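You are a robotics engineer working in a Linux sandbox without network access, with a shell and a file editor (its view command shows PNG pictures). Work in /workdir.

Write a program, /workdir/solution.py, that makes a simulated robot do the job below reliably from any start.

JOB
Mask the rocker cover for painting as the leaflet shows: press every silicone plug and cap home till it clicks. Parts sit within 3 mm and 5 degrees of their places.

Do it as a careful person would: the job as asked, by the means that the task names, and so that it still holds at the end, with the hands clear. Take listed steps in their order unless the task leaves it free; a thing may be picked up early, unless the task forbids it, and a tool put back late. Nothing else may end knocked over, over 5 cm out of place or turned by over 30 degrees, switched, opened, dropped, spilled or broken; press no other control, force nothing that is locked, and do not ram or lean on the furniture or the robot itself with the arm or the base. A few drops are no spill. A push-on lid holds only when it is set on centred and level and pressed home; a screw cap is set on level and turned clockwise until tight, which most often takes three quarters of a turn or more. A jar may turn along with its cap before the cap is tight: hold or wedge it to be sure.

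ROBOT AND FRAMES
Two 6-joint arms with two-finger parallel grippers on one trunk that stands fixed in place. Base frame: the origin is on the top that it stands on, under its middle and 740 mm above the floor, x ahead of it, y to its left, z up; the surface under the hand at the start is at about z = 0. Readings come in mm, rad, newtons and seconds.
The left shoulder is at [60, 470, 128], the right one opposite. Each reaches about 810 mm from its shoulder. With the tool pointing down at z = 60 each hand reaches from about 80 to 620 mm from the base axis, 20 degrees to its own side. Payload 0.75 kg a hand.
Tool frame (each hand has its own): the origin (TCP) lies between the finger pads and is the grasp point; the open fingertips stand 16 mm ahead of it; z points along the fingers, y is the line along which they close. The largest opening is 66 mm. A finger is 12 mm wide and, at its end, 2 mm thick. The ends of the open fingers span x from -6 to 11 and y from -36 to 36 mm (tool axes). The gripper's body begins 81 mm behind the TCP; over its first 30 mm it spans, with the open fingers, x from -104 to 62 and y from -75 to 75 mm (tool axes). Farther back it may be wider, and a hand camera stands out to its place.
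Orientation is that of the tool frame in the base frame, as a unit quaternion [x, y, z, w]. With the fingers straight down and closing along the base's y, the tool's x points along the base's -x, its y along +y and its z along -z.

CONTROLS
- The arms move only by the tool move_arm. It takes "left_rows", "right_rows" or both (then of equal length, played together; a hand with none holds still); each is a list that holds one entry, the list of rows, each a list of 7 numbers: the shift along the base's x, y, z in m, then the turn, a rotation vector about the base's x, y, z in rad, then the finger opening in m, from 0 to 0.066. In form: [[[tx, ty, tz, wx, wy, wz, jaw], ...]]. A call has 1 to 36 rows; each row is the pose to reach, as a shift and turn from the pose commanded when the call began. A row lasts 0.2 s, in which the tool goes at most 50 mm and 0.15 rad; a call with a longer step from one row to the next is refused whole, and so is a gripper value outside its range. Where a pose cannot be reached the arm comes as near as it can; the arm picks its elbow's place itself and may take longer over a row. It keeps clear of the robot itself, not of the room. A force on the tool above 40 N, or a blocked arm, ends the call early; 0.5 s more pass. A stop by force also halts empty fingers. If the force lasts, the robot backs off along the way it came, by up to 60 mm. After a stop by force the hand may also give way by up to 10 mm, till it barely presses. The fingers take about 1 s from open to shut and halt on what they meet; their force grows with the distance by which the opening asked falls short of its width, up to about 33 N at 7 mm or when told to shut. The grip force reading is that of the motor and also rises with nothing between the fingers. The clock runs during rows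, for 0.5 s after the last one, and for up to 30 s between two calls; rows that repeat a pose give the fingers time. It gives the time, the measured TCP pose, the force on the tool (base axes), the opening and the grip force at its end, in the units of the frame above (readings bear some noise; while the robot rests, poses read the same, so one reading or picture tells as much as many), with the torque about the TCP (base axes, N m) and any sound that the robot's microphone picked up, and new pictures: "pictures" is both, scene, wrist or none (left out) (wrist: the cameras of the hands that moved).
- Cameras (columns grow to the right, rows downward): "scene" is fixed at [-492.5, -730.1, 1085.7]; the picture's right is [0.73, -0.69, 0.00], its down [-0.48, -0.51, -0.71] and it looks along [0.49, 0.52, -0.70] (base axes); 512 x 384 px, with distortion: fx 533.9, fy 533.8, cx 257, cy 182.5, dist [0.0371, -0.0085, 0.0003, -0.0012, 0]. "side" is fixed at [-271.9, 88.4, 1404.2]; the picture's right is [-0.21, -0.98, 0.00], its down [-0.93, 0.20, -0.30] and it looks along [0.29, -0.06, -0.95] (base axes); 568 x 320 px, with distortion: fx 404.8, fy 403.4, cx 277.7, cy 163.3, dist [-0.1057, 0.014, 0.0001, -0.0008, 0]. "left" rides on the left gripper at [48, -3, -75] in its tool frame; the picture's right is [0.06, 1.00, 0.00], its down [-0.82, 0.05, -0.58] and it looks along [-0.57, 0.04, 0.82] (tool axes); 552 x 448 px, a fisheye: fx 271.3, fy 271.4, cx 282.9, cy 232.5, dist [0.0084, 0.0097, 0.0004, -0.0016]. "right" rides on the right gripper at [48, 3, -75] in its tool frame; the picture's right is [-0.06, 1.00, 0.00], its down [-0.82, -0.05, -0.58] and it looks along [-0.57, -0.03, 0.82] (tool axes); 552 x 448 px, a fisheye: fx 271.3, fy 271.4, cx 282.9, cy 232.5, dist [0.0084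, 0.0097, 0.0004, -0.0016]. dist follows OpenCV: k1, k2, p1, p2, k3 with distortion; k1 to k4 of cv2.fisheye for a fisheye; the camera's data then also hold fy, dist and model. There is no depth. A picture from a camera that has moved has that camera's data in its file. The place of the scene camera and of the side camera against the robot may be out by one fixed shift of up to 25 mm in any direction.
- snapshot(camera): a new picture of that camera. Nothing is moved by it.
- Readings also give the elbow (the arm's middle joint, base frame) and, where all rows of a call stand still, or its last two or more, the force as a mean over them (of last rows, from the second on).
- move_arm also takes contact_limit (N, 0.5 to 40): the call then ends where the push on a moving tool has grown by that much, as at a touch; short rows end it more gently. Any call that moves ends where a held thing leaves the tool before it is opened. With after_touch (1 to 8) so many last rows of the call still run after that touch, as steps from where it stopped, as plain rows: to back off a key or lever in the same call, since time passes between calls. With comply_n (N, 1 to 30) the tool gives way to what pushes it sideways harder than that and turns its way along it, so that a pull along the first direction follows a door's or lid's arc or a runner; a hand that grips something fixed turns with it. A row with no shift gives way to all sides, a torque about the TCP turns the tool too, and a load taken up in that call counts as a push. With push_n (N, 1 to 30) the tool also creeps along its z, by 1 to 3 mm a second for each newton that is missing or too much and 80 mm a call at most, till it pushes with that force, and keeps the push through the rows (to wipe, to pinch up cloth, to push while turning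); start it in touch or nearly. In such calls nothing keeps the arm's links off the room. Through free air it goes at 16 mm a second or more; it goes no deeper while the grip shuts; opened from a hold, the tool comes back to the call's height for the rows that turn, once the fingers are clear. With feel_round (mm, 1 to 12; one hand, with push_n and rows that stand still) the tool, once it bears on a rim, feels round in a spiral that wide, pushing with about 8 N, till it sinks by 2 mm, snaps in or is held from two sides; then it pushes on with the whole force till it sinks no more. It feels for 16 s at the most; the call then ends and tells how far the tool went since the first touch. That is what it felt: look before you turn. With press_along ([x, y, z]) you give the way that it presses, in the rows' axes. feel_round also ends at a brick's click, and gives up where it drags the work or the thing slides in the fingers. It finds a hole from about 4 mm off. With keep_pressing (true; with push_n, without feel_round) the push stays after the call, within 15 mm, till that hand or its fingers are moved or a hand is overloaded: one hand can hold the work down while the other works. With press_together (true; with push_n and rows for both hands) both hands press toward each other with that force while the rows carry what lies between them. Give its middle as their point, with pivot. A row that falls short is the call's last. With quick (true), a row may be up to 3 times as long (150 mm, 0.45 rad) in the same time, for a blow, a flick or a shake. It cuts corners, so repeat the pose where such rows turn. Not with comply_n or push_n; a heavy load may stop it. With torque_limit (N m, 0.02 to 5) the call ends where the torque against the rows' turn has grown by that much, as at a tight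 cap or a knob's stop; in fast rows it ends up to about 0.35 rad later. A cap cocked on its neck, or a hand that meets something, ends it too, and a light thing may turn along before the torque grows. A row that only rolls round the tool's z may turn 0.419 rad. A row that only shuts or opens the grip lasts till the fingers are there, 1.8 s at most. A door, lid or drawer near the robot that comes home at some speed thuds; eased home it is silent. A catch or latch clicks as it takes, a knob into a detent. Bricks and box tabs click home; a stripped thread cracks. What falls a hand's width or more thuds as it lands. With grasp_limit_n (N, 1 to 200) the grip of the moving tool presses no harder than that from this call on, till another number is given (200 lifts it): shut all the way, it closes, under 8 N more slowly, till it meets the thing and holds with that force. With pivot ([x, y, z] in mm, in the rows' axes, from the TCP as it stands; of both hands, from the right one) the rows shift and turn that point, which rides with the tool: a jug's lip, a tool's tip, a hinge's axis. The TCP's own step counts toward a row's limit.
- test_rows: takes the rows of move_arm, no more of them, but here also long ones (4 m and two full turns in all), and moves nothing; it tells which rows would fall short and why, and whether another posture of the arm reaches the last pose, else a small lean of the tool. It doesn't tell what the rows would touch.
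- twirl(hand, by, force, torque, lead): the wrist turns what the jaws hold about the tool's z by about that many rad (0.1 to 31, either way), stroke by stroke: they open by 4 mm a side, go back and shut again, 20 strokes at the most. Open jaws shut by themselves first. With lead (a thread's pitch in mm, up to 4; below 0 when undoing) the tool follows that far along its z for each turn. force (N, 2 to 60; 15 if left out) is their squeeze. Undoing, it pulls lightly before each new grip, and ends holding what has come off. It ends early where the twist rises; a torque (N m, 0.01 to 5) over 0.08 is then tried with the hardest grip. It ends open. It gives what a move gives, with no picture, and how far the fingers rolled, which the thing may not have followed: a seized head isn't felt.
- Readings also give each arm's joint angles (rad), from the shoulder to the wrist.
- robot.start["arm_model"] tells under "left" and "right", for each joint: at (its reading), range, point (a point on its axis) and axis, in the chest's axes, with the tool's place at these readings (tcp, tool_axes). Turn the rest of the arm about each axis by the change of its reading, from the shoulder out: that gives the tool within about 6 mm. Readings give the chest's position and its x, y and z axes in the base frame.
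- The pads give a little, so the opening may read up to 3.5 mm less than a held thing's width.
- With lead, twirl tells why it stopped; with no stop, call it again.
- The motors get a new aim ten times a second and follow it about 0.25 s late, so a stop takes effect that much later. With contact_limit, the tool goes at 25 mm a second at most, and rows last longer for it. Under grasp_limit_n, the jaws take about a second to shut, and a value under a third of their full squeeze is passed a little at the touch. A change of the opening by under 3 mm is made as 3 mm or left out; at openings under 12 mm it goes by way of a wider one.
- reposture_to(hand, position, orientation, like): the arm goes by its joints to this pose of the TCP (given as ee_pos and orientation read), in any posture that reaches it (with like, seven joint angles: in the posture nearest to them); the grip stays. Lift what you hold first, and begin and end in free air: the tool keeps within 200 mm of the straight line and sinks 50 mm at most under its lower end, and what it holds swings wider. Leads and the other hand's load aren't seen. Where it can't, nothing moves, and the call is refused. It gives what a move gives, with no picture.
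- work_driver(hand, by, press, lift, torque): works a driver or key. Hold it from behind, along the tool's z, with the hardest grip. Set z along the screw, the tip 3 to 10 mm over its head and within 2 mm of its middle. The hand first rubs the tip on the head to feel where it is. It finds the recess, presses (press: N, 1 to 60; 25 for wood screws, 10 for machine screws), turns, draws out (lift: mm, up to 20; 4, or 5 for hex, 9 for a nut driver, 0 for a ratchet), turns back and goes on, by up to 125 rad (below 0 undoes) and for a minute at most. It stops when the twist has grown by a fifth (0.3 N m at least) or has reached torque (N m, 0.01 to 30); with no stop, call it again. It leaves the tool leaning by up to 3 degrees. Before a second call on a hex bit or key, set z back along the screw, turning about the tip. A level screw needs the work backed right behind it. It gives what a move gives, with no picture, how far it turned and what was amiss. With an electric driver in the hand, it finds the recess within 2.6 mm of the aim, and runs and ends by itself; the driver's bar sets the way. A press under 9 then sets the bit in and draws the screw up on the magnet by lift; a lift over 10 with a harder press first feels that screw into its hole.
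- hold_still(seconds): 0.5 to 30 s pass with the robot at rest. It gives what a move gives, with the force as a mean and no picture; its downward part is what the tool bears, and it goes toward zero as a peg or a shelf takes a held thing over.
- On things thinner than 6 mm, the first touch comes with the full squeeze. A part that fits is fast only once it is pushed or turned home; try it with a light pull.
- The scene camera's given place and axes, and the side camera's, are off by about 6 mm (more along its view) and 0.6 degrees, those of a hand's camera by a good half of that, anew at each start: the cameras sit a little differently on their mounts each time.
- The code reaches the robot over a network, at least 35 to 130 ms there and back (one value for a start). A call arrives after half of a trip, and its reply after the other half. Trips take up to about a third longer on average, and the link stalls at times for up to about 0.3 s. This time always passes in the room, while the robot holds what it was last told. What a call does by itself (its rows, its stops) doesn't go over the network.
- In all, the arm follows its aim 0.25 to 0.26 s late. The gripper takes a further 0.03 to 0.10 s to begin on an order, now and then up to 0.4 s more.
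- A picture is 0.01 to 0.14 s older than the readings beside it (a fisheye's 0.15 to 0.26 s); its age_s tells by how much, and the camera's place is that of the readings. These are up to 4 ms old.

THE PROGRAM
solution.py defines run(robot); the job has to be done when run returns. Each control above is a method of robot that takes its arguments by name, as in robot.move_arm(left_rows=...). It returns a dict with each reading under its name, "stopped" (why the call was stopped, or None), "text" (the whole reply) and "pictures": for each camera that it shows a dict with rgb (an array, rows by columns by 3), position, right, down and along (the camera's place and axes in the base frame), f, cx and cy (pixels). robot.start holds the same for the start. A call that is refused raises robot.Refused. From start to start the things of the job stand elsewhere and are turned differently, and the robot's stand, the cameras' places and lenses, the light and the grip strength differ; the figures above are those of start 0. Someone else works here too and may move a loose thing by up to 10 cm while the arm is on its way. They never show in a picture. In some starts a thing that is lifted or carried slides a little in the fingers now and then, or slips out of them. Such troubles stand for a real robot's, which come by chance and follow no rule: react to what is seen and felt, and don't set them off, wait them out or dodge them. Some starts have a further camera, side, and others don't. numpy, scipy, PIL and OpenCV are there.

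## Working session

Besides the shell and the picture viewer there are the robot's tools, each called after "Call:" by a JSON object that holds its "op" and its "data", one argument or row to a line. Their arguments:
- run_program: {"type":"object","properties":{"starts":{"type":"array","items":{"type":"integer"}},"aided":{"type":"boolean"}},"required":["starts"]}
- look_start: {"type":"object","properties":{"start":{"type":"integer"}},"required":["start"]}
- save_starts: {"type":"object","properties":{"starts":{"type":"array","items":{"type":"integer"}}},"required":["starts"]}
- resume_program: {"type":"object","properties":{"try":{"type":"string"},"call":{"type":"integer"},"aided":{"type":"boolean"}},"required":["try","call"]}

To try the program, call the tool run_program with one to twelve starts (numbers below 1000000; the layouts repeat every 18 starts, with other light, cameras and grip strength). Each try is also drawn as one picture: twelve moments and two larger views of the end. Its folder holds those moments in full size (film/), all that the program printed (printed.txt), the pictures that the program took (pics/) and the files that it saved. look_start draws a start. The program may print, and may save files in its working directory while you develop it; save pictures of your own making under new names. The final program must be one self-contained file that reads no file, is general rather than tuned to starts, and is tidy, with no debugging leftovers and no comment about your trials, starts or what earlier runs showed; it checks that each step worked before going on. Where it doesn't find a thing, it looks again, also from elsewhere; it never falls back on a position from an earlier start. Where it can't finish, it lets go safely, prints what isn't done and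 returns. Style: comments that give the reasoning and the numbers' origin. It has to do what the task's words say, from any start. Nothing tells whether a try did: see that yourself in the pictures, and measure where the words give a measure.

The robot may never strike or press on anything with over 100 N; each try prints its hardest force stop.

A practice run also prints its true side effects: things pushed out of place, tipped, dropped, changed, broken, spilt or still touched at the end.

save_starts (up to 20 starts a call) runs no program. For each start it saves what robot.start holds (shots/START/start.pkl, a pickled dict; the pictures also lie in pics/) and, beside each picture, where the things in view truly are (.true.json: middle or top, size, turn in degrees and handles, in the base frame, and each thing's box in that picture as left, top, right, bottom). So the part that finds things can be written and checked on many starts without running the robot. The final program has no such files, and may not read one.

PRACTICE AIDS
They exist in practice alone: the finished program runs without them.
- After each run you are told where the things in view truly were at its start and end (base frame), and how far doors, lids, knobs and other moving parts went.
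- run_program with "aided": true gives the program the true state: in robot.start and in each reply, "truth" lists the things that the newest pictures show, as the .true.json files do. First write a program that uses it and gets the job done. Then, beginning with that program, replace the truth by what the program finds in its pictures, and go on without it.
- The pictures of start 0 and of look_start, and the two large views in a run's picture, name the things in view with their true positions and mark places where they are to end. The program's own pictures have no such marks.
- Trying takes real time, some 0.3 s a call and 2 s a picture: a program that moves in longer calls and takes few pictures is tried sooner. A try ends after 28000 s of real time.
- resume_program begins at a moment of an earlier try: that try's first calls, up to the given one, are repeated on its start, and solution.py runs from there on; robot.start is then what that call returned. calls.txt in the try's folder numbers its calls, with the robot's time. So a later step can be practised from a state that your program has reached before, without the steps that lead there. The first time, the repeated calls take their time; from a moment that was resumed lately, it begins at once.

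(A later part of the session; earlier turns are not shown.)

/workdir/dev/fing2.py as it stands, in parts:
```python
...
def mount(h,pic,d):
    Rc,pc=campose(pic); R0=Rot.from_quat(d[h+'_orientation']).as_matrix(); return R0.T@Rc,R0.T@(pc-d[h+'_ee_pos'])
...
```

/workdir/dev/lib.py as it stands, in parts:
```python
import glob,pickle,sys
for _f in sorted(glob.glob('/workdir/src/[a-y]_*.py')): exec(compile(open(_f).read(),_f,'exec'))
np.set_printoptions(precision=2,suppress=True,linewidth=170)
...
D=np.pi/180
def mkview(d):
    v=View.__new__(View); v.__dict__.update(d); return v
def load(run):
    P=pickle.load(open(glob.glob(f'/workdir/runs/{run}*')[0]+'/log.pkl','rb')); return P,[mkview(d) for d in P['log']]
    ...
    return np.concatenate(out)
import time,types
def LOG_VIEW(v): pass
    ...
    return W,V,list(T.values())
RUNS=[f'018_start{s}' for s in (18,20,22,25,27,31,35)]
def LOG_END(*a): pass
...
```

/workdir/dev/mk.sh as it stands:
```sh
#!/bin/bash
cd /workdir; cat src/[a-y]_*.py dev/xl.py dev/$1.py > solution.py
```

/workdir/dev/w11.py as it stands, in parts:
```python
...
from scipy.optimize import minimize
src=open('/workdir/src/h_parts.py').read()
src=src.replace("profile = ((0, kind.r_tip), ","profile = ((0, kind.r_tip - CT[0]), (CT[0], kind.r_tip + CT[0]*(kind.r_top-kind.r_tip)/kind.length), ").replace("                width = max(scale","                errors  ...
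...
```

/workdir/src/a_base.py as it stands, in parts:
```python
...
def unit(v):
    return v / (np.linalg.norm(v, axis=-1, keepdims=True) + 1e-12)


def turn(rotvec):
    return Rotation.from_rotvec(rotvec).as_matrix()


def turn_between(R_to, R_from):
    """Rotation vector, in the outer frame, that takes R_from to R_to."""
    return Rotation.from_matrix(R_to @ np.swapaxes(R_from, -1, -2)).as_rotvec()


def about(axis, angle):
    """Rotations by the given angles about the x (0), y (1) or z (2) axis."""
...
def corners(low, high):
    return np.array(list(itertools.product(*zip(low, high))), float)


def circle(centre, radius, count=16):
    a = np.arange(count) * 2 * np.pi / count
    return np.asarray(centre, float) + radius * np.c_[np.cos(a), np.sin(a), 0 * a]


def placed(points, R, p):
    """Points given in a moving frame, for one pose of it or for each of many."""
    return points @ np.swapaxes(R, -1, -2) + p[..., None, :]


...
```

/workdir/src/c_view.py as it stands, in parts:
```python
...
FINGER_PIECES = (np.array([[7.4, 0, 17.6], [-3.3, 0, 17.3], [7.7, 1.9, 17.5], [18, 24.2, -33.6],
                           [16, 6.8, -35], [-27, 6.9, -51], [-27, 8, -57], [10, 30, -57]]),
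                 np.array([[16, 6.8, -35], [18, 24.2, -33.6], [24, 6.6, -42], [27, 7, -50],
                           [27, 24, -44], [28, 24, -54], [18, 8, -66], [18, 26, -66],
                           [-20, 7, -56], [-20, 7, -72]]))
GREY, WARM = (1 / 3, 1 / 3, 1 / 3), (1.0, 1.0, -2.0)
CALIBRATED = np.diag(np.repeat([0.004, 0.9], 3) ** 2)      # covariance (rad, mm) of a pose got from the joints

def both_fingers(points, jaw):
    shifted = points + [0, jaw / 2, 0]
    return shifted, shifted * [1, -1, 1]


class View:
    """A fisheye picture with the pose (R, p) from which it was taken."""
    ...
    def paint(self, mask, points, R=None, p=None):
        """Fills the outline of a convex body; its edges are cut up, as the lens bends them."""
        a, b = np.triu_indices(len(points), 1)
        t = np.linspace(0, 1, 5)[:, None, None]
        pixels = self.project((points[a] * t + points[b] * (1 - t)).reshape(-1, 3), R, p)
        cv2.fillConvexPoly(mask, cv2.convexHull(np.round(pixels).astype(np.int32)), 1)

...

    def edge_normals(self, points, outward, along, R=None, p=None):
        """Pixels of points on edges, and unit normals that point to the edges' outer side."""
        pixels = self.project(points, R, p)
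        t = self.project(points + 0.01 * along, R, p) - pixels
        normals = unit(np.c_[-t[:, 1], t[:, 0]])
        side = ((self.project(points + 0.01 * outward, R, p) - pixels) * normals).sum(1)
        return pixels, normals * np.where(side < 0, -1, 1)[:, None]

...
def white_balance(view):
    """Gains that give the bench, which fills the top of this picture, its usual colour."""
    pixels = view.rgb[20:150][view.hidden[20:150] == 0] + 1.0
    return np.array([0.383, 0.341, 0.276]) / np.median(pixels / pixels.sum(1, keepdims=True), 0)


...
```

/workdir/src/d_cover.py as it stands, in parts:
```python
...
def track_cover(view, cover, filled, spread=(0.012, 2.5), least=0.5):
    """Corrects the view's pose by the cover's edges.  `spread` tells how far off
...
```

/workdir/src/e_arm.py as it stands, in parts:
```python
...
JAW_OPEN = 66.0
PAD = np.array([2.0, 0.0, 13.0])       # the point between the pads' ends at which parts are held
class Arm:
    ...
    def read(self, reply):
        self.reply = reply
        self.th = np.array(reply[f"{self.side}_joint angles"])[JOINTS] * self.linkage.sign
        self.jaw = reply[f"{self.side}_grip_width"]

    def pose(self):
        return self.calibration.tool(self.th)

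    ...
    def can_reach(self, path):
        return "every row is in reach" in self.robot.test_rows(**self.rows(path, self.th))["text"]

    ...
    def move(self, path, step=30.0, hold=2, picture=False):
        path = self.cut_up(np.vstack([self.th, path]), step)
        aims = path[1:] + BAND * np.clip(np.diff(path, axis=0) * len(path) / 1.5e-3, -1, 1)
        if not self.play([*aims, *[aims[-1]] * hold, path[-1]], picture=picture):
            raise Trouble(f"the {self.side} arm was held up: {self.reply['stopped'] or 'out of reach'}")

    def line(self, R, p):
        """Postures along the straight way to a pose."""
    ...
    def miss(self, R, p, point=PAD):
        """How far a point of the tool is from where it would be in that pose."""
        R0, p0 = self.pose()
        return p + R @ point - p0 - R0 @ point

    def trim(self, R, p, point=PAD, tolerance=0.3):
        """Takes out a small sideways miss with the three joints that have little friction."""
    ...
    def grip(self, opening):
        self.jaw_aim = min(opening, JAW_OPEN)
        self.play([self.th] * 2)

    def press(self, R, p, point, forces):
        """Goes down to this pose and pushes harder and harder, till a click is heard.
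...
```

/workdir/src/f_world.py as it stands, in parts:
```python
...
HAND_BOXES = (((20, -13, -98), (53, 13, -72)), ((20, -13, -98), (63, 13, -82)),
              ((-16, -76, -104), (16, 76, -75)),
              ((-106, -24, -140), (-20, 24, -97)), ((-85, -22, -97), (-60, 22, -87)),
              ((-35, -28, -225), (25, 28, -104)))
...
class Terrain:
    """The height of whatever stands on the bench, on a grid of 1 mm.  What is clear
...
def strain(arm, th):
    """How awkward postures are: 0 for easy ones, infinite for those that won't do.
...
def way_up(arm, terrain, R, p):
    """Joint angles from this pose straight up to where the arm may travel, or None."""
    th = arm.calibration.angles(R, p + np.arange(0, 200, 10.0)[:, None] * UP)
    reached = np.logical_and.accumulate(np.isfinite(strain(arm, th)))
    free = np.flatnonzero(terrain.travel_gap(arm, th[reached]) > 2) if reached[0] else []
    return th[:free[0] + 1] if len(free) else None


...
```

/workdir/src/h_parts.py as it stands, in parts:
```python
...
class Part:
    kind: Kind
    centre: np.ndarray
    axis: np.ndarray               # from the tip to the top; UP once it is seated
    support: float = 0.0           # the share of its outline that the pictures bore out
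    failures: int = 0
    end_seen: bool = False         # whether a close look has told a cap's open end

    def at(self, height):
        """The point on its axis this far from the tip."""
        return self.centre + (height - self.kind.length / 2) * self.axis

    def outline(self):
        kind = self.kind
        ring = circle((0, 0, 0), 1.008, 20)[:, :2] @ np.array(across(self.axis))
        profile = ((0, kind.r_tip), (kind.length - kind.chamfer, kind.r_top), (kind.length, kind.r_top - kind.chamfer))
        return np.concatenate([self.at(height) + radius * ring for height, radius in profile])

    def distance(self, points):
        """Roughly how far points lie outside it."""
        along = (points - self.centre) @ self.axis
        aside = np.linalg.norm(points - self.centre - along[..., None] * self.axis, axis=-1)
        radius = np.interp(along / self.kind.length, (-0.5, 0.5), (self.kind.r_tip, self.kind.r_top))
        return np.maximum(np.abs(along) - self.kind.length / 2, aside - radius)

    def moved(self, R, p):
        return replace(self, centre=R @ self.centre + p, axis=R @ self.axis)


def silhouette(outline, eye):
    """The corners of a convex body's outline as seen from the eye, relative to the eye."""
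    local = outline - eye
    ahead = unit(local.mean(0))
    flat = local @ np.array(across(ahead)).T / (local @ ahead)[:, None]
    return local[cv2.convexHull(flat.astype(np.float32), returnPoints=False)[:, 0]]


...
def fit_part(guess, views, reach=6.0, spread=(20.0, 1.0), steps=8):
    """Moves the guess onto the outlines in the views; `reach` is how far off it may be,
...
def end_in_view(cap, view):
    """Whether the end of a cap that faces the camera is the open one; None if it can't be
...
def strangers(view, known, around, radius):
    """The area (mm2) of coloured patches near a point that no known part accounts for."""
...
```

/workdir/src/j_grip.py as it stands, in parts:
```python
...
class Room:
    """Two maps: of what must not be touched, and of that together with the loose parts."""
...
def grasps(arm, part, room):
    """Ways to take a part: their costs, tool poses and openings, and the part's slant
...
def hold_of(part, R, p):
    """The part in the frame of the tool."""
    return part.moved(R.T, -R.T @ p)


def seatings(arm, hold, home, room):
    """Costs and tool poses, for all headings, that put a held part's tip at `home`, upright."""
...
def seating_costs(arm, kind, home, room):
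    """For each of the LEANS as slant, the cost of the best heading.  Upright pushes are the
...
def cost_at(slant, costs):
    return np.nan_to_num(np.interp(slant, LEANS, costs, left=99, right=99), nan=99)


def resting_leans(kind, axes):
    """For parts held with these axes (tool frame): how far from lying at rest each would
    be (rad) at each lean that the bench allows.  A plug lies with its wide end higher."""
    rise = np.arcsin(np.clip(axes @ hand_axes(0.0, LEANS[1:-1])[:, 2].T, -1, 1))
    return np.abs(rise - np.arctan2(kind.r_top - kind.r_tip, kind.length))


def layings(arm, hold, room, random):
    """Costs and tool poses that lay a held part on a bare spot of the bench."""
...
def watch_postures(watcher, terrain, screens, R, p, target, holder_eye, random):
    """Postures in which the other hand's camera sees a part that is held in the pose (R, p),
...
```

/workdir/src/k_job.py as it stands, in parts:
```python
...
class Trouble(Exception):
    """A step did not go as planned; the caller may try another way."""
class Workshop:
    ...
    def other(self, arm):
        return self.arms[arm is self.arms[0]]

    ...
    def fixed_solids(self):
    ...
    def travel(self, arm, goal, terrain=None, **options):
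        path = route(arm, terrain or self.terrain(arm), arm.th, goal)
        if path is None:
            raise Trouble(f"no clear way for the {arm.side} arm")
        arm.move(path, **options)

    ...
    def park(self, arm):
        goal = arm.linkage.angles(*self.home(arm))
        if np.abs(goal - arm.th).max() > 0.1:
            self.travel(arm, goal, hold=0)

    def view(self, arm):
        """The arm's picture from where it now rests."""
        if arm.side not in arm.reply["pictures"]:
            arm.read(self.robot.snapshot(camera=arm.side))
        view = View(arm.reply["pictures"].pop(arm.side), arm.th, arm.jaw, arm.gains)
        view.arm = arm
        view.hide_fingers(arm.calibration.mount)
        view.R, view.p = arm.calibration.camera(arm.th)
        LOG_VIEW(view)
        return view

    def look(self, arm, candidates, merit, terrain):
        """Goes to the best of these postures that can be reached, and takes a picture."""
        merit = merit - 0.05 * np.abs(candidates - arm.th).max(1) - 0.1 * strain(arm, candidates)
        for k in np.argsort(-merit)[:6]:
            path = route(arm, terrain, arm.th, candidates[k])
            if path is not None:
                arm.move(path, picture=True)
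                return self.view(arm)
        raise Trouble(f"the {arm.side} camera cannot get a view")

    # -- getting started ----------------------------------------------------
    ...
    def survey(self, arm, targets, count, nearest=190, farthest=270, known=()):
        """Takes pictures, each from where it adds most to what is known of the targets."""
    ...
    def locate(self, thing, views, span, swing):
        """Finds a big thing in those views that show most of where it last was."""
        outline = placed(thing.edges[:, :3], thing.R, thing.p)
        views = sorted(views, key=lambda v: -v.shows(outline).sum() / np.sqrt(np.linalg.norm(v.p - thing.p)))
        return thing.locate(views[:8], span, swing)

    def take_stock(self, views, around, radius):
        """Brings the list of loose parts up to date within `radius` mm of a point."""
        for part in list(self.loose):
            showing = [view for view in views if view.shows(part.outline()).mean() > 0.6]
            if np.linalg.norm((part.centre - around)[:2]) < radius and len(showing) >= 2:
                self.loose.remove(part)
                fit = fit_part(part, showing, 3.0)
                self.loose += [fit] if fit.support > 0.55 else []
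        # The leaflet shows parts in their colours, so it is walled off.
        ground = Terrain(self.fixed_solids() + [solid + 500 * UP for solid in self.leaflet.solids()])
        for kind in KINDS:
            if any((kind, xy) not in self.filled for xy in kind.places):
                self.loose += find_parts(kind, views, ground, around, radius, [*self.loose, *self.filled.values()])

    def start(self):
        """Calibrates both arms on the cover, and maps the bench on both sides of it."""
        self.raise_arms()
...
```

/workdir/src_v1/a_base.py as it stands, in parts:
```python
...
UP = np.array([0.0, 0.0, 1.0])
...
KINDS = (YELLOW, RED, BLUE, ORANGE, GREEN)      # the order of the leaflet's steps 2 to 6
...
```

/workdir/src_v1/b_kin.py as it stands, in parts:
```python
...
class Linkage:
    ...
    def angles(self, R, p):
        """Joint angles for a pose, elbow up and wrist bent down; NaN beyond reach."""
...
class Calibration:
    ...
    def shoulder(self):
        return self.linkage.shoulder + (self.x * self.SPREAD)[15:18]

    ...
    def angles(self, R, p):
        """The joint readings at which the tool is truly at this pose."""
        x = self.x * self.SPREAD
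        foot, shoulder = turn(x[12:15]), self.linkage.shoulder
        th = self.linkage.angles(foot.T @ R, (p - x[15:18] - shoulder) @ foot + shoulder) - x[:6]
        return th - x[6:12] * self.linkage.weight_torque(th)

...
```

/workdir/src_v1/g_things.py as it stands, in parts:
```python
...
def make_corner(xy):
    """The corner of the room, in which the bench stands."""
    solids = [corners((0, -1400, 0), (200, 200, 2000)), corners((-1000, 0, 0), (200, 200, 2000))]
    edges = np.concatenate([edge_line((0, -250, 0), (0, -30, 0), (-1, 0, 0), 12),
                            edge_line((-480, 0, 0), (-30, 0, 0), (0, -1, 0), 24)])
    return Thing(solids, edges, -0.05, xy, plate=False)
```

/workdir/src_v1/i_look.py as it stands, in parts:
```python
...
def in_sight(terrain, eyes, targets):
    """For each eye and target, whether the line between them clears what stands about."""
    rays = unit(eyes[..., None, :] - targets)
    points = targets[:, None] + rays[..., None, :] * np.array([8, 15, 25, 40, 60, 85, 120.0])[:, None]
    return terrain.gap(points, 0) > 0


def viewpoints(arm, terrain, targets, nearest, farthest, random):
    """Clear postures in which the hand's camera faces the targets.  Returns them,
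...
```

```bash
cd /workdir; cat > src/l_job.py <<'E'


@dataclass
class Plan:
    """How to take a part; with no place, it is only to be laid down in a better way."""
    cost: float
    arm: Arm
    part: Part
    place: tuple
    R: np.ndarray
    p: np.ndarray
    jaw: float


class Job(Workshop):
    def __init__(self, robot):
        super().__init__(robot)
        self.holder = self.hold = self.place = None      # the arm, its part (tool frame), where that is to go

    def open_places(self, kind):
        return [xy for xy in kind.places if (kind, xy) not in self.filled]

    def home_of(self, kind, xy):
        """Where the tip of a seated part is."""
        return self.cover.R @ np.r_[xy, kind.z_home] + self.cover.p

    def nearest_arm(self, point):
        return min(self.arms, key=lambda arm: np.linalg.norm(arm.calibration.shoulder() - point))

    def rise(self, arm, picture=False):
        """Straight up, till the arm is free to travel."""
        R, p = arm.pose()
        way = way_up(arm, self.terrain(arm), R, p)
        if way is None:
            way = arm.line(R, p + 40 * UP)
        if len(way) > 1:
            arm.move(way, step=12, picture=picture)

    # -- finding parts again ------------------------------------------------
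    def look_round(self, around, radius, count):
        arm = self.nearest_arm(around)
        self.park(self.other(arm))
        cells = np.r_[around[:2], 15.0] + np.concatenate([circle((0, 0, 0), r * radius, 10) for r in (0.15, 0.5, 0.85)])
        self.take_stock(self.survey(arm, cells, count, 130 + 0.4 * radius, 200 + 0.4 * radius), around, radius)

    def look_into(self, cap):
        """Tells a cap's open end from its closed one, by a close look at either."""
        arm = self.nearest_arm(cap.centre)
        self.park(self.other(arm))
        terrain, screens = self.terrain(arm), self.terrain(arm, [part for part in self.loose if part is not cap])
        th, eyes, shown = viewpoints(arm, terrain, cap.centre[None], 105, 170, self.random)
        facing = unit(eyes - cap.centre) @ cap.axis
        free = np.where(facing > 0, *(in_sight(screens, eyes, cap.at(h)[None])[:, 0] for h in (cap.kind.length, 0)))
        merit = 3 * np.abs(facing) * free * shown[:, 0] * 120 / np.linalg.norm(eyes - cap.centre, axis=1)
        arm.jaw_aim = JAW_OPEN
        view = self.look(arm, th, merit, terrain)
        seen = fit_part(cap, [view], 5.0, (1.5, 0.05))
        is_open = end_in_view(seen, view) if seen.support > 0.5 else None
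        if is_open is None:
            cap.failures += 1
            self.look_round(cap.centre, 60, 3)
        else:
            cap.end_seen = True
            if is_open == (cap.axis @ (view.p - cap.centre) > 0):
                cap.axis = -cap.axis

    # -- taking a part ------------------------------------------------------
    def plans(self, arm, parts, places):
        """For each part and place, this arm's best way to get the one to the other."""
        kind, room = parts[0].kind, self.room(arm)
        tables = [seating_costs(arm, kind, self.home_of(kind, xy), room) for xy in places]
        for part in parts:
            own = Room(room.firm, self.terrain(arm, [other for other in self.loose if other is not part]))
            cost, R, p, jaw, slant = grasps(arm, part, own)
            detour = 3 + 2 * part.relaid + 3 * resting_leans(kind, part.axis @ R).min(1)
            for xy, table in zip(places, tables):
                direct, indirect = cost_at(slant, table), detour + table.min()
                total = cost + np.minimum(direct, indirect) + part.failures
                for k in np.argsort(total)[:8]:
                    if total[k] < 50 and way_up(arm, room.cluttered, R[k], p[k]) is not None:
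                        yield Plan(total[k], arm, part, xy if direct[k] < indirect[k] else None, R[k], p[k], jaw[k]), xy
                        break

    def choose(self, kind):
        """Shares the places out among the parts, so that the hard places get the handy
        parts, and begins with the easiest pair, which makes room for the others."""
        parts, places = [part for part in self.loose if part.kind is kind], self.open_places(kind)
        costs, best = np.full((len(parts), len(places)), 99.0), {}
        for arm in self.arms:
            near = [part for part in parts if np.linalg.norm(part.centre - arm.calibration.shoulder()) < 640]
            if near:
                self.park(self.other(arm))
            for plan, xy in self.plans(arm, near, places) if near else ():
                pair = parts.index(plan.part), places.index(xy)
                if plan.cost < costs[pair]:
                    costs[pair], best[pair] = plan.cost, plan
        LOG_COSTS(costs)
        pairs = [pair for pair in zip(*linear_sum_assignment(costs)) if pair in best]
        return best[min(pairs, key=lambda pair: costs[pair])] if pairs else None

    def pick(self, plan):
        arm, part = plan.arm, plan.part
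        terrain = self.terrain(arm)
        way = way_up(arm, terrain, plan.R, plan.p)
        arm.jaw_aim = JAW_OPEN
        self.travel(arm, way[-1], terrain, picture=True)
        # This view counts as exact: the part is wanted where this arm, errors and all, finds it.
        view = self.view(arm)
        view.covariance = np.zeros((6, 6))
        seen = fit_part(part, [view], 5.0, (1.5, 0.07))
        others = [other for other in [*self.loose, *self.filled.values()] if other is not part]
        LOG_PICK(plan, view, seen, strangers(view, others + [seen], part.centre, 60))
        if (seen.support < 0.45 or np.linalg.norm(seen.centre - part.centre) > 5
                or strangers(view, others + [seen], part.centre, 60) > 60):
            part.failures += 1
            self.look_round(part.centre, 110, 4)
            return
        swing = about(2, np.cross(part.axis, seen.axis)[2])
        R, p = swing @ plan.R, seen.centre + swing @ (plan.p - part.centre)
        arm.jaw_aim = plan.jaw
        arm.move(arm.line(R, p + 10 * (len(way) - 1) * UP))
        arm.setbacks.append(way[0])        # withdrawn once the part is in the fingers
        if not arm.can_reach(arm.line(R, p)):
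            raise Trouble(f"the {arm.side} arm cannot get down to the {part.kind.name}")
        for height in (part.kind.r_top + 10, 0):
            arm.move(arm.line(R, p + height * UP), step=8)
            LOG_MISS(arm, R, p + height * UP)
            if np.linalg.norm(arm.miss(R, p + height * UP)) > 1.0:
                arm.move(arm.line(R, p + height * UP))
                LOG_MISS(arm, R, p + height * UP)
        arm.grip(0)
        hold = hold_of(seen, *arm.pose())
        hold.centre[1] = 0                 # the fingers have centred it
        if not -6 < arm.jaw - np.ptp(hold.outline()[:, 1]) < 3:
            LOG_NOTE("jaw", arm.jaw)
            arm.grip(plan.jaw)
            self.rise(arm)
            part.failures += 1
            self.look_round(part.centre, 60, 3)
            return
        LOG_NOTE("jaw", arm.jaw)
        arm.setbacks.pop()
        self.loose.remove(part)
        self.holder, self.hold, self.place = arm, hold, plan.place
        self.rise(arm)

    def lay_down(self):
        """Lays the held part on a bare spot, turned so that it can be taken and seated from there."""
        arm, hold, kind = self.holder, self.hold, self.hold.kind
        self.park(self.other(arm))
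        room = self.room(arm)
        table = np.min([seating_costs(arm, kind, self.home_of(kind, xy), room) for xy in self.open_places(kind)], 0)
        cost, R, p = layings(arm, hold, room, self.random)
        options = []
        for k in np.argsort(cost)[:25]:
            way = way_up(arm, room.cluttered, R[k], p[k]) if np.isfinite(cost[k]) else None
            if way is not None:
                laid = at_rest(hold.moved(R[k], p[k]), room.firm, 0.4, 12)
                again, *_, slant = grasps(arm, laid, room)
                options.append((cost[k] + (again + cost_at(slant, table)).min(), k, way, laid))
        if not options:
            raise Trouble(f"there is no room to lay the {kind.name} down")
        total, k, way, laid = min(options, key=lambda option: option[0])
        LOG_NOTE("lay", cost[k], total, laid.centre, laid.axis)
        self.travel(arm, way[-1], room.cluttered)
        for height in (30, 8, 0):
            arm.move(arm.line(R[k], p[k] + height * UP), step=8)
        arm.grip(arm.jaw + 4 + LET_GO)
        self.holder = self.hold = None
        self.loose.append(replace(laid, relaid=laid.relaid + 1))
        self.rise(arm)
        self.look_round(laid.centre, 50, 3)

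    # -- seating it ---------------------------------------------------------
    def stand_over(self, arm, hold, home):
        """Brings the held part over its place, and the other hand's camera to watch it there."""
        watcher, kind = self.other(arm), hold.kind
        self.park(watcher)
        room = self.room(arm)
        screens = Terrain(self.fixed_solids() + [part.outline() for part in self.filled.values()])
        cost, R, p = seatings(arm, hold, home, room)
        mouth = home + (kind.z_mouth - kind.z_home + 3) * UP
        options = []
        for k in np.argsort(cost)[:12:2]:
            way = way_up(arm, room.cluttered, R[k], p[k]) if cost[k] < cost.min() + 1.5 else None
            if way is not None:
                terrain = self.terrain(watcher, postures=[way[0], way[-1]])
                over = p[k] + mouth - home
                th, merit = watch_postures(watcher, terrain, screens, R[k], over, mouth,
                                           over + R[k] @ arm.calibration.mount[1], self.random)
                options.append((cost[k] - np.max(merit - 0.1 * strain(watcher, th), initial=-9), k, way, terrain, th, merit))
        if not options:
            return False
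        total, k, way, terrain, th, merit = min(options, key=lambda option: option[0])
        LOG_NOTE("over", cost[k], merit.max(initial=0), np.degrees([np.arctan2(-hold.axis[0], -hold.axis[2]), HEADINGS[k]]))
        self.travel(arm, way[-1], room.cluttered)
        arm.move(arm.line(R[k], p[k] + mouth - home + 17 * UP), step=10, picture=True)
        watcher.jaw_aim = JAW_OPEN
        self.go_to_best(watcher, th, merit, terrain)
        return True

    def both_views(self, arm, home):
        """Pictures of both hands, with their poses taken from the cover itself."""
        views = [self.view(arm), self.view(self.other(arm))]
        views[1].hide_hand(*arm.pose(), arm.jaw)
        tracked = [track_cover(view, self.cover, self.filled, least=0.35) is not None for view in views]
        if not any(tracked):
            raise Trouble("the cover is not where it was")
        return views

    def measure(self, arm, hold, home):
        """The held part as both cameras see it.  Put into the tool's frame by the joint
        readings, it takes up whatever error these still have."""
        views = self.both_views(arm, home)
        R, p = arm.pose()
        best = None
        for slip in (0, 0.3, -0.3):
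            guess = hold.moved(about(1, slip), PAD - about(1, slip) @ PAD).moved(R, p)
            fit = fit_part(guess, views, 6.0, (5.0, 0.15))
            best = fit if best is None or fit.support > best.support else best
            if best.support > 0.6:
                break
        LOG_HELD(self, arm, hold, views, best, home)
        if best.support < 0.3:
            raise Trouble(f"the {hold.kind.name} is not to be seen in the fingers")
        return hold_of(best, R, p)

    def seat(self):
        arm, kind, xy = self.holder, self.hold.kind, self.place
        home = self.home_of(kind, xy)
        if not self.stand_over(arm, self.hold, home):
            self.place = None
            return
        gap = 20
        for _ in range(6):
            hold = self.hold = self.measure(arm, self.hold, home)
            R, p = arm.pose()
            part = hold.moved(R, p)
            tilt, aside = np.cross(part.axis, UP), np.linalg.norm((part.at(0) - home)[:2])
            R = turn(tilt) @ R if np.linalg.norm(tilt) > 0.02 else R
            p = home - R @ hold.at(0)
            if gap == 3 and aside < 0.7 and np.linalg.norm(tilt) < 0.04:
                break
            gap = 3 if aside < 6 and np.linalg.norm(tilt) < 0.1 else 12
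            over = p + (kind.z_mouth - kind.z_home + gap) * UP
            arm.move(arm.line(R, over), step=6)
            LOG_MISS(arm, R, over, hold.at(0))
            arm.trim(R, over, hold.at(0))
            LOG_MISS(arm, R, over, hold.at(0))
        R = arm.pose()[0]
        clicked = arm.press(R, home - R @ hold.at(0), hold.at(0), (7, 13, 19, 25, 31))
        LOG_PRESSED(self, arm, hold, home, clicked)
        arm.grip(2 * kind.r_top + LET_GO)
        self.holder = self.hold = None
        seated = replace(hold, centre=home + kind.length / 2 * UP, axis=UP)
        self.filled[kind, xy] = seated
        self.rise(arm, picture=True)
        views = self.both_views(arm, home)
        seen = fit_part(seated, views, 6.0, (5.0, 0.15))
        LOG_SEATED(self, views, seen, seated, clicked)
        self.park(self.other(arm))

    # -- the whole of it ----------------------------------------------------
    def step(self, kind):
        if self.hold is not None:
            return self.seat() if self.place else self.lay_down()
        unsure = [part for part in self.loose if part.kind is kind and kind.cap and not part.end_seen]
        if unsure:
            return self.look_into(unsure[0])
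        plan = self.choose(kind)
        if plan is None:
            raise Trouble(f"no {kind.name} is within reach")
        self.pick(plan)

    def fill(self, kind):
        for _ in range(6 * len(kind.places) + 6):
            if not self.open_places(kind):
                return
            self.step(kind)
E
python3 - <<'E'
def sub(path,*pairs):
    s=open(path).read()
    for a,b in pairs:
        assert s.count(a)==1,(path,a,s.count(a))
        s=s.replace(a,b)
    open(path,'w').write(s)
sub('/workdir/src/k_job.py',
('''    def look(self, arm, candidates, merit, terrain):
        """Goes to the best of these postures that can be reached, and takes a picture."""
''','''    def go_to_best(self, arm, candidates, merit, terrain):
        """Goes to the best of these postures that can be reached, and takes a picture."""
'''),
('''                arm.move(path, picture=True)
                return self.view(arm)
        raise Trouble(f"the {arm.side} camera cannot get a view")
''','''                return arm.move(path, picture=True)
        raise Trouble(f"the {arm.side} camera cannot get a view")

    def look(self, arm, candidates, merit, terrain):
        self.go_to_best(arm, candidates, merit, terrain)
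        return self.view(arm)
'''),
('''[*self.loose, *self.filled.values()])

    def start''','''[*self.loose, *self.filled.values()])
        self.loose = [at_rest(part, ground) for part in self.loose]

    def start'''))
sub('/workdir/src/h_parts.py',
('    failures: int = 0\n','    failures: int = 0              # how often it could not be taken\n    relaid: int = 0                # how often it was laid down again\n'),
('def silhouette(outline, eye):','''def at_rest(part, ground, angle=0.07, height=2.5):
    """Pictures leave a part's tilt and height open by a few degrees and a millimetre.  If
    it is that near to standing or lying on level ground, then that is what it does."""
    kind, rise = part.kind, np.arcsin(np.clip(part.axis[2], -1, 1))
    for rest in (np.pi / 2, -np.pi / 2, np.arctan2(kind.r_top - kind.r_tip, kind.length)):
        if abs(rise - rest) < angle:
            part = replace(part, axis=np.r_[unit(part.axis[:2]) * np.cos(rest), np.sin(rest)])
    above = part.outline()[:, 2].min() - np.median(ground.height(part.outline()))
    return replace(part, centre=part.centre - above * UP) if abs(above) < height else part


def silhouette(outline, eye):'''))
sub('/workdir/src/c_view.py',
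('    def edge_normals(self, points','''    def hide_hand(self, R, p, jaw):
        """Leaves out the other hand, which is in this pose."""
        bodies = [finger for piece in FINGER_PIECES for finger in both_fingers(piece, jaw)]
        for body in bodies + [corners(*box) for box in HAND_BOXES]:
            self.paint(self.hidden, placed(body, R, p))

    def edge_normals(self, points'''))
E
cat > dev/xl.py <<'E'
import pickle,time,os,traceback
np.set_printoptions(precision=2,suppress=True,linewidth=190)
LOG=[]; EV=[]; D=np.pi/180; QUIET=False
def LOG_VIEW(v): v.truth=v.arm.reply.get('truth'); v.t=v.arm.reply['t']; v.index=len(LOG); v.R0,v.p0=v.R,v.p; LOG.append(v)
def fm(a): return np.round(np.asarray(a,float),1).tolist()
def LOG_NOTE(*a): print('   ',*[x if isinstance(x,str) else np.round(x,2) for x in a])
def LOG_FIND(*a): pass
def LOG_COSTS(c): print('  costs',fm(c))
def LOG_END(cap,view,sign,d,u): EV.append(('end',view.index,cap.kind.name,cap.centre,cap.axis,sign,d,u)); print('  end',cap.kind.name[:3],'v%d sup %.2f sign %d facing %.2f dark %.2f uneven %.2f'%(view.index,cap.support,sign,abs(cap.axis@unit(view.p-cap.centre)),d,u))
def LOG_PICK(plan,view,seen,st):
    P=plan.part; EV.append(('pick',view.index,P.kind.name,seen.centre,seen.axis))
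    print('PICK',P.kind.name[:3],'t%.0f v%d cost %.1f'%(view.t,view.index,plan.cost),fm(P.centre),'az%.2f'%P.axis[2],'->',plan.place,'lean %.0f'%(np.arcsin(-plan.R[2,0])/D),'sup %.2f'%seen.support,'d',fm(seen.centre-P.centre),'str %.0f'%st)
def LOG_MISS(arm,R,p,point=PAD): print('      miss',fm(arm.miss(R,p,point)),'%.1f'%(np.linalg.norm(turn_between(R,arm.pose()[0]))/D))
def LOG_HELD(W,arm,hold,views,fit,home):
    R,p=arm.pose(); g=hold.moved(R,p); EV.append(('held',[v.index for v in views],hold.kind.name,g.centre,g.axis,fit.centre,fit.axis,home,[(k.name,xy) for k,xy in W.filled]))
    print('  held v%d'%views[0].index,[getattr(v,'cover_fit',None) for v in views],'sup',np.round(fit.supports,2),'tip',fm(fit.at(0)-home),'tilt',fm(fit.axis[:2]/D),'chg',fm(fit.at(0)-g.at(0)),fm((fit.axis-g.axis)[:2]/D),'sd',fm(np.sqrt(np.diag(fit.covariance))[:5]*[1,1,1,57,57]))
def LOG_PRESS(arm,f,R,p,point): print('      F',f,fm(-arm.miss(R,p,point)),fm(arm.reply[arm.side+'_ft_force']),'%.1f'%arm.jaw,arm.reply['stopped'] or '','SNAP' if 'snap' in arm.reply['text'] else '')
def LOG_PRESSED(W,arm,hold,home,clicked):
    if not clicked: W.measure(arm,hold,home)
def LOG_SEATED(W,views,seen,seated,clicked):
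    EV.append(('seated',[v.index for v in views],seen.kind.name,seen.centre,seen.axis))
    print('  SEATED' if clicked else '  NOCLICK','v%d'%views[0].index,[getattr(v,'cover_fit',None) for v in views],np.round(seen.supports,2),fm(seen.centre-seated.centre),fm(seen.axis[:2]/D),'cover',fm(views[1].p-views[1].p0))
def xdump(robot,W):
    keep=lambda v:{k:x for k,x in v.__dict__.items() if k not in('arm','smooth','warmth','colours','contours')}|{'side':v.arm.side}
    pickle.dump(dict(start=robot.start,log=[keep(v) for v in LOG],ev=EV,cal={A.side:A.calibration.__dict__|{'linkage':None} for A in W.arms}),open('log.pkl','wb'))
E
cat > dev/e15.py <<'E'
def run(robot):
    W=Job(robot); t0=time.time()
    try:
        W.start(); print([(p.kind.name[:3],round(p.support,2)) for p in W.loose])
        for kind in KINDS: W.fill(kind)
        for A in W.arms: W.park(A)
    except Exception: traceback.print_exc(); print(W.arms[0].reply['text'][-300:],W.arms[1].reply['text'][-300:])
    finally: xdump(robot,W)
    print('\n'*2000,len(W.filled),time.time()-t0)
E
cat > dev/lib2.py <<'E'
import glob,pickle,sys,time,types
for _f in sorted(glob.glob('/workdir/src/[a-y]_*.py'))+['/workdir/dev/xl.py']: exec(compile(open(_f).read(),_f,'exec'))
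from mont import mont
_s=open('/workdir/dev/lib.py').read(); exec(_s[_s.index('def mkview'):_s.index('import time,types')])
KN={k.name:k for k in KINDS}
RUNS=[f'018_start{s}' for s in (18,20,22,25,27,31,35)]
def offline(run,stock=True):
    P,V=load(run); W=Job(types.SimpleNamespace(start=P['start']))
    for A in W.arms:
        lk=A.linkage; A.calibration.__dict__.update(P['cal'][A.side]); A.calibration.linkage=lk; A.th=lk.angles(*W.home(A))
    for A,v0 in zip(W.arms,(V[1],V[0])): A.gains=white_balance(v0)
    for v in V: v.arm=W.arms[v.side=='right']; v.gains=v.arm.gains; v.contours={}; v.covariance=v.__dict__.get('covariance',CALIBRATED)
    n=max(i for i,v in enumerate(V[:45]) if all(u.side=='right' for u in V[i-9:i+1]) and i>12)+1 if len(V)>45 else len(V)
    W.views=V[:n]; W.corner=make_corner((400,W.arms[0].calibration.shoulder()[1]+110)); W.ev=P.get('ev')
    for b in W.boards: W.locate(b,W.views,(40,40),0.3)
    W.locate(W.leaflet,W.views,(70,150),0.3); W.corner.locate([V[1]],(90,120),0); W.arms[0].wall_y=W.corner.p[1]
    if stock:
        for s,sd in (('left',1),('right',-1)): W.take_stock([v for v in W.views if v.side==s][-7:],np.array([20,sd*300.,15]),300)
    W.surveyed=True
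    return W,V
E
cat > dev/p1.py <<'E'
from lib2 import *
for run in RUNS:
    W,V=offline(run); print(run,len(W.loose),W.arms[0].calibration.shoulder().round()); t0=time.time()
    import lib2; lib2.LOG_COSTS=lambda c:None
    out=[]
    for k in KINDS:
        while W.open_places(k) and any(p.kind is k for p in W.loose):
            pl=W.choose(k)
            if pl is None: out.append(k.name[:3]+' NONE'); break
            h=hold_of(pl.part,pl.R,pl.p)
            out.append('%s %.1f az%.1f sl%.0f%s'%(k.name[:3],pl.cost,pl.part.axis[2],np.arctan2(-h.axis[0],-h.axis[2])/D,'' if pl.place else ' RELAY'))
            W.loose.remove(pl.part); xy=pl.place or W.open_places(k)[0]; W.filled[k,xy]=Part(k,W.home_of(k,xy)+k.length/2*UP,UP)
    print('  ',' | '.join(out),'%.0fs'%(time.time()-t0))
E
cd dev; python3 p1.py
```

```text
018_start18 14 [-110.  481.  130.]
   yel 0.5 az1.0 sl40 | red 0.1 az1.0 sl15 | red 0.2 az1.0 sl30 | red 3.1 az0.2 sl-96 RELAY | blu 0.3 az1.0 sl40 | blu 1.2 az0.1 sl47 | blu 3.4 az0.1 sl-10 RELAY | blu 4.5 az0.1 sl132 RELAY | ora 3.1 az0.0 sl80 RELAY | ora 3.3 az0.0 sl125 RELAY | gre 1.0 az0.0 sl55 | gre 3.1 az0.0 sl115 RELAY | gre 3.2 az0.6 sl-68 RELAY | gre 3.3 az0.1 sl-25 RELAY 6s
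018_start20 14 [-156.  429.  130.]
   yel 3.1 az0.2 sl86 RELAY | red 0.1 az1.0 sl15 | red 0.1 az1.0 sl15 | red 3.2 az0.3 sl75 RELAY | blu 0.1 az1.0 sl15 | blu 1.1 az0.1 sl-42 | blu NONE | ora 0.3 az0.0 sl45 | ora 3.3 az0.0 sl-75 RELAY | gre 0.6 az0.0 sl45 | gre 3.1 az0.0 sl-85 RELAY | gre 3.1 az0.0 sl-85 RELAY | gre 3.1 az0.0 sl85 RELAY 7s
018_start22 14 [-211.  481.  130.]
   yel 3.1 az0.2 sl106 RELAY | red 0.1 az1.0 sl15 | red 0.1 az1.0 sl15 | red 3.1 az0.3 sl121 RELAY | blu 0.1 az1.0 sl15 | blu 0.3 az0.1 sl42 | blu 3.1 az0.1 sl-82 RELAY | blu 3.1 az0.1 sl-107 RELAY | ora 3.1 az0.0 sl-85 RELAY | ora 3.3 az0.0 sl135 RELAY | gre 0.2 az1.0 sl25 | gre 0.5 az0.0 sl45 | gre 0.5 az0.0 sl45 | gre 0.7 az0.0 sl50 7s
018_start25 14 [-198.  433.  130.]
   yel 3.6 az0.2 sl-20 RELAY | red 0.1 az1.0 sl15 | red 0.6 az0.2 sl56 | red 3.2 az0.3 sl-89 RELAY | blu 1.7 az0.1 sl-42 | blu 3.1 az0.1 sl92 RELAY | blu 3.2 az-0.5 sl106 RELAY | blu 3.6 az0.1 sl-15 RELAY | ora 0.5 az0.0 sl55 | ora 3.3 az-1.0 sl145 RELAY | gre 0.3 az0.1 sl43 | gre 0.5 az0.0 sl50 | gre 0.7 az0.0 sl45 | gre 3.1 az0.0 sl90 RELAY 6s
018_start27 14 [-206.  480.  131.]
   yel 3.1 az0.2 sl-116 RELAY | red 0.1 az1.0 sl15 | red 0.1 az1.0 sl15 | red 0.1 az1.0 sl20 | blu 0.4 az0.1 sl37 | blu 2.8 az0.1 sl52 | blu 3.1 az0.1 sl87 RELAY | blu 3.3 az0.1 sl5 RELAY | ora 0.3 az0.0 sl45 | ora 0.4 az0.0 sl50 | gre 3.1 az0.0 sl90 RELAY | gre 3.1 az0.0 sl95 RELAY | gre 3.2 az0.0 sl-85 RELAY | gre 3.4 az0.0 sl-85 RELAY 6s
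018_start31 14 [-254.  433.  131.]
   yel 0.1 az1.0 sl15 | red 0.1 az1.0 sl15 | red 0.1 az1.0 sl15 | red 3.2 az0.3 sl123 RELAY | blu 0.3 az0.1 sl42 | blu 3.3 az0.1 sl-10 RELAY | blu 4.1 az0.1 sl-97 RELAY | blu NONE | ora 3.3 az0.0 sl75 RELAY | ora 3.7 az0.0 sl-115 RELAY | gre 0.4 az0.1 sl48 | gre 1.0 az-0.1 sl51 | gre 3.4 az0.0 sl-90 RELAY | gre NONE 7s
018_start35 14 [-218.  479.  130.]
   yel 0.1 az1.0 sl15 | red 0.1 az1.0 sl15 | red 0.1 az1.0 sl15 | red 0.1 az1.0 sl20 | blu 0.6 az0.1 sl52 | blu 3.4 az-1.0 sl140 RELAY | blu 4.2 az0.1 sl25 RELAY | blu 3.5 az0.1 sl20 RELAY | ora 0.3 az0.1 sl41 | ora 3.1 az0.0 sl140 RELAY | gre 0.4 az0.7 sl19 | gre 3.1 az0.0 sl90 RELAY | gre 4.0 az0.0 sl-70 RELAY | gre 3.9 az0.0 sl80 RELAY 7s
```

```bash
cd /workdir; dev/mk.sh e15; python3 -c "import ast;ast.parse(open('solution.py').read())"
```

```text
(no output)
```

Call:
{"op": "run_program", "data": {
  "starts": [22]
}}

```text
start 22: the program ran to its end; ended at 219 s after 77 calls; force stops 0; side effects: mk plug1 is still touched; picture: runs/019_start22/film.png
truly, at the start (base frame, mm): yellow filler plug middle [161.0, 300.0, 16.0], turned -60.0 degrees; red well plug middle [274.0, 176.0, 15.0], turned 137.0 degrees; red well plug middle [279.0, 308.0, 28.0], turned -90.0 degrees; red well plug middle [359.0, 235.0, 28.0], turned -25.0 degrees; blue thread plug middle [192.0, 382.0, 6.0], turned -102.0 degrees; blue thread plug middle [336.0, 288.0, 27.0], turned -90.0 degrees; blue thread plug middle [244.0, 407.0, 6.0], turned -94.0 degrees; blue thread plug middle [318.0, 335.0, 18.0], turned 76.0 degrees; orange stub cap middle [351.0, -296.0, 21.0], turned 140.0 degrees; orange stub cap middle [224.0, -350.0, 9.0], turned -82.0 degrees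; green stud cap middle [274.0, -247.0, 24.0], turned -90.0 degrees; green stud cap middle [258.0, -329.0, 18.0], turned 118.0 degrees; green stud cap middle [338.0, -259.0, 18.0], turned 173.0 degrees; green stud cap middle [193.0, -290.0, 18.0], turned 88.0 degrees; rocker cover middle [270.0, -10.0, 34.0], turned -90.0 degrees; plug board middle [274.0, 270.0, 10.0], turned -90.0 degrees
truly, at the end (base frame, mm): yellow filler plug middle [226.0, 109.0, 76.0], turned 60.0 degrees; red well plug middle [274.0, 176.0, 15.0], turned 137.0 degrees; red well plug middle [279.0, 308.0, 28.0], turned -90.0 degrees; red well plug middle [359.0, 235.0, 28.0], turned -25.0 degrees; blue thread plug middle [192.0, 382.0, 6.0], turned -102.0 degrees; blue thread plug middle [336.0, 288.0, 27.0], turned -90.0 degrees; blue thread plug middle [244.0, 407.0, 6.0], turned -94.0 degrees; blue thread plug middle [318.0, 335.0, 18.0], turned 76.0 degrees; orange stub cap middle [351.0, -296.0, 21.0], turned 140.0 degrees; orange stub cap middle [224.0, -350.0, 9.0], turned -82.0 degrees; green stud cap middle [274.0, -247.0, 24.0], turned -90.0 degrees; green stud cap middle [258.0, -329.0, 18.0], turned 118.0 degrees; green stud cap middle [338.0, -259.0, 18.0], turned 173.0 degrees; green stud cap middle [193.0, -290.0, 18.0], turned 88.0 degrees; rocker cover middle [270.0, -10.0, 34.0], turned -90.0 degrees; plug board middle [274.0, 270.0, 10.0], turned -90.0 degrees
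self.th = np.array(reply[f"{self.side}_joint angles"])[JOINTS] * self.linkage.sign
                       ~~~~~^^^^^^^^^^^^^^^^^^^^^^^^^^^^^
KeyError: 'left_joint angles'
taken h: 66.1
right_finger_force: 0.1
right_joint angles: [0.958, 0.393, 0.0, 1.625, 0.967, 0.827, -1.527]
right_elbow: [157.9, -331.1, 382.0]
right joints allow a turn about the tool's z of: [4.538, -1.396]
chest position: [-0.1, 0.3, 128.1]
chest axes: [[1.0, 0.0, 0.0], [0.0, 1.0, 0.0], [0.0, 0.0, 1.0]]


































































































































































































































































































































































































































































































































































































































































































































































































































































































































































































































































































































































































































































































































































































































































































































































































































































































































































































































































































































































































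













































































 0 117.96233439445496
```

```bash
cd /workdir; grep -v '^$' runs/019_start22/printed.txt | head -30 | cut -c1-220; python3 - <<'E'
def sub(path,*pairs):
    s=open(path).read()
    for a,b in pairs:
        assert s.count(a)==1,(path,a,s.count(a))
        s=s.replace(a,b)
    open(path,'w').write(s)
sub('/workdir/src/k_job.py',('''        if arm.side not in arm.reply["pictures"]:
            arm.read(self.robot.snapshot(camera=arm.side))
        view = View(arm.reply["pictures"].pop(arm.side), arm.th, arm.jaw, arm.gains)
''','''        picture = arm.reply["pictures"].pop(arm.side, None) or self.robot.snapshot(camera=arm.side)["pictures"][arm.side]
        view = View(picture, arm.th, arm.jaw, arm.gains)
'''))
sub('/workdir/dev/e15.py',("t0=time.time()\n","t0=time.time(); import sys; out=sys.stdout; sys.stdout=open('notes.txt','w',buffering=1)\n"),("traceback.print_exc();","traceback.print_exc(file=sys.stdout);"),("print('\\n'*2000,len","sys.stdout=out; print(len"))
E
cat > dev/sub.py <<'E'
def sub(path,*pairs):
    path='/workdir/'+path; s=open(path).read()
    for a,b in pairs:
        assert s.count(a)==1,(path,a,s.count(a))
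        s=s.replace(a,b)
    open(path,'w').write(s)
E
dev/mk.sh e15
```

```text
[('yel', np.float64(0.86)), ('red', np.float64(0.81)), ('red', np.float64(0.78)), ('red', np.float64(0.82)), ('blu', np.float64(0.78)), ('blu', np.float64(0.81)), ('blu', np.float64(0.94)), ('blu', np.float64(0.59)), ('o
  costs [[3.1]]
PICK yel t135 v29 cost 3.1 [-109.1, 309.8, 16.1] az0.15 -> None lean 20 sup 0.80 d [-0.9, 0.2, -0.2] str 0
      miss [0.6, -2.9, 1.9] 0.7
      miss [-0.2, 1.8, -1.9] 0.8
      miss [1.2, -0.1, 3.2] 0.7
      miss [-0.6, -0.1, -1.9] 0.5
    jaw 33.1
    lay 0.04 0.24 [147.62 398.42  16.14] [ 0.31 -0.94  0.15]
  costs [[0.2]]
PICK yel t187 v33 cost 0.2 [145.8, 399.2, 16.1] az0.15 -> (-44, 120) lean -45 sup 0.84 d [-0.5, -0.5, -1.1] str 0
      miss [2.0, -0.5, -0.6] 0.2
      miss [1.3, 0.0, -0.9] 0.1
      miss [-1.0, -0.6, -0.2] 0.3
      miss [0.6, 0.1, 0.4] 0.1
    jaw 33.1
    over 0.0 2.0 [ 37.13 252.  ]
  held v34 [(134, 203), (175, 302)] sup [0.63 0.66] tip [-0.2, 2.8, 29.8] tilt [-0.8, -1.0] chg [1.3, 1.2, -0.7] [-0.9, -0.7] sd [0.2, 0.2, 0.1, 0.6, 0.6]
      miss [-0.6, -1.3, -0.5] 0.3
      miss [-0.5, 0.6, -0.7] 1.2
Traceback (most recent call last):
  File "solution.py", line 1886, in run
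    for kind in KINDS: W.fill(kind)
                       ~~~~~~^^^^^^
  File "solution.py", line 1856, in fill
    self.step(kind)
    ~~~~~~~~~^^^^^^
  File "solution.py", line 1843, in step
    return self.seat() if self.place else self.lay_down()
           ~~~~~~~~~^^
```

Call:
{"op": "run_program", "data": {
  "starts": [22]
}}

```text
start 22: the program ran to its end; ended at 951 s after 465 calls; force stops 0; side effects: none; picture: runs/020_start22/film.png
truly, at the start (base frame, mm): yellow filler plug middle [161.0, 300.0, 16.0], turned -60.0 degrees; red well plug middle [274.0, 176.0, 15.0], turned 137.0 degrees; red well plug middle [279.0, 308.0, 28.0], turned -90.0 degrees; red well plug middle [359.0, 235.0, 28.0], turned -25.0 degrees; blue thread plug middle [192.0, 382.0, 6.0], turned -102.0 degrees; blue thread plug middle [336.0, 288.0, 27.0], turned -90.0 degrees; blue thread plug middle [244.0, 407.0, 6.0], turned -94.0 degrees; blue thread plug middle [318.0, 335.0, 18.0], turned 76.0 degrees; orange stub cap middle [351.0, -296.0, 21.0], turned 140.0 degrees; orange stub cap middle [224.0, -350.0, 9.0], turned -82.0 degrees; green stud cap middle [274.0, -247.0, 24.0], turned -90.0 degrees; green stud cap middle [258.0, -329.0, 18.0], turned 118.0 degrees; green stud cap middle [338.0, -259.0, 18.0], turned 173.0 degrees; green stud cap middle [193.0, -290.0, 18.0], turned 88.0 degrees; rocker cover middle [270.0, -10.0, 34.0], turned -90.0 degrees; plug board middle [274.0, 270.0, 10.0], turned -90.0 degrees
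truly, at the end (base frame, mm): yellow filler plug middle [226.0, 111.0, 60.0], turned 60.0 degrees; red well plug middle [270.0, -89.0, 60.0], turned 81.0 degrees; red well plug middle [270.0, 71.0, 60.0], turned -14.0 degrees; red well plug middle [270.0, -9.0, 60.0], turned -15.0 degrees; blue thread plug middle [222.0, 31.0, 59.0], turned -28.0 degrees; blue thread plug middle [222.0, -49.0, 59.0], turned -172.0 degrees; blue thread plug middle [270.0, -141.0, 59.0], turned 64.0 degrees; blue thread plug middle [222.0, -129.0, 59.0], turned 79.0 degrees; orange stub cap middle [347.0, -289.0, 21.0], turned 121.0 degrees; orange stub cap middle [224.0, -350.0, 9.0], turned -82.0 degrees; green stud cap middle [274.0, -247.0, 24.0], turned -90.0 degrees; green stud cap middle [256.0, -328.0, 18.0], turned 132.0 degrees; green stud cap middle [336.0, -259.0, 18.0], turned 155.0 degrees; green stud cap middle [193.0, -287.0, 18.0], turned 102.0 degrees; cap board middle [269.0, -275.0, 11.0], turned -90.0 degrees; plug board middle [274.0, 270.0, 10.0], turned -90.0 degrees
8 466.17629313468933
```

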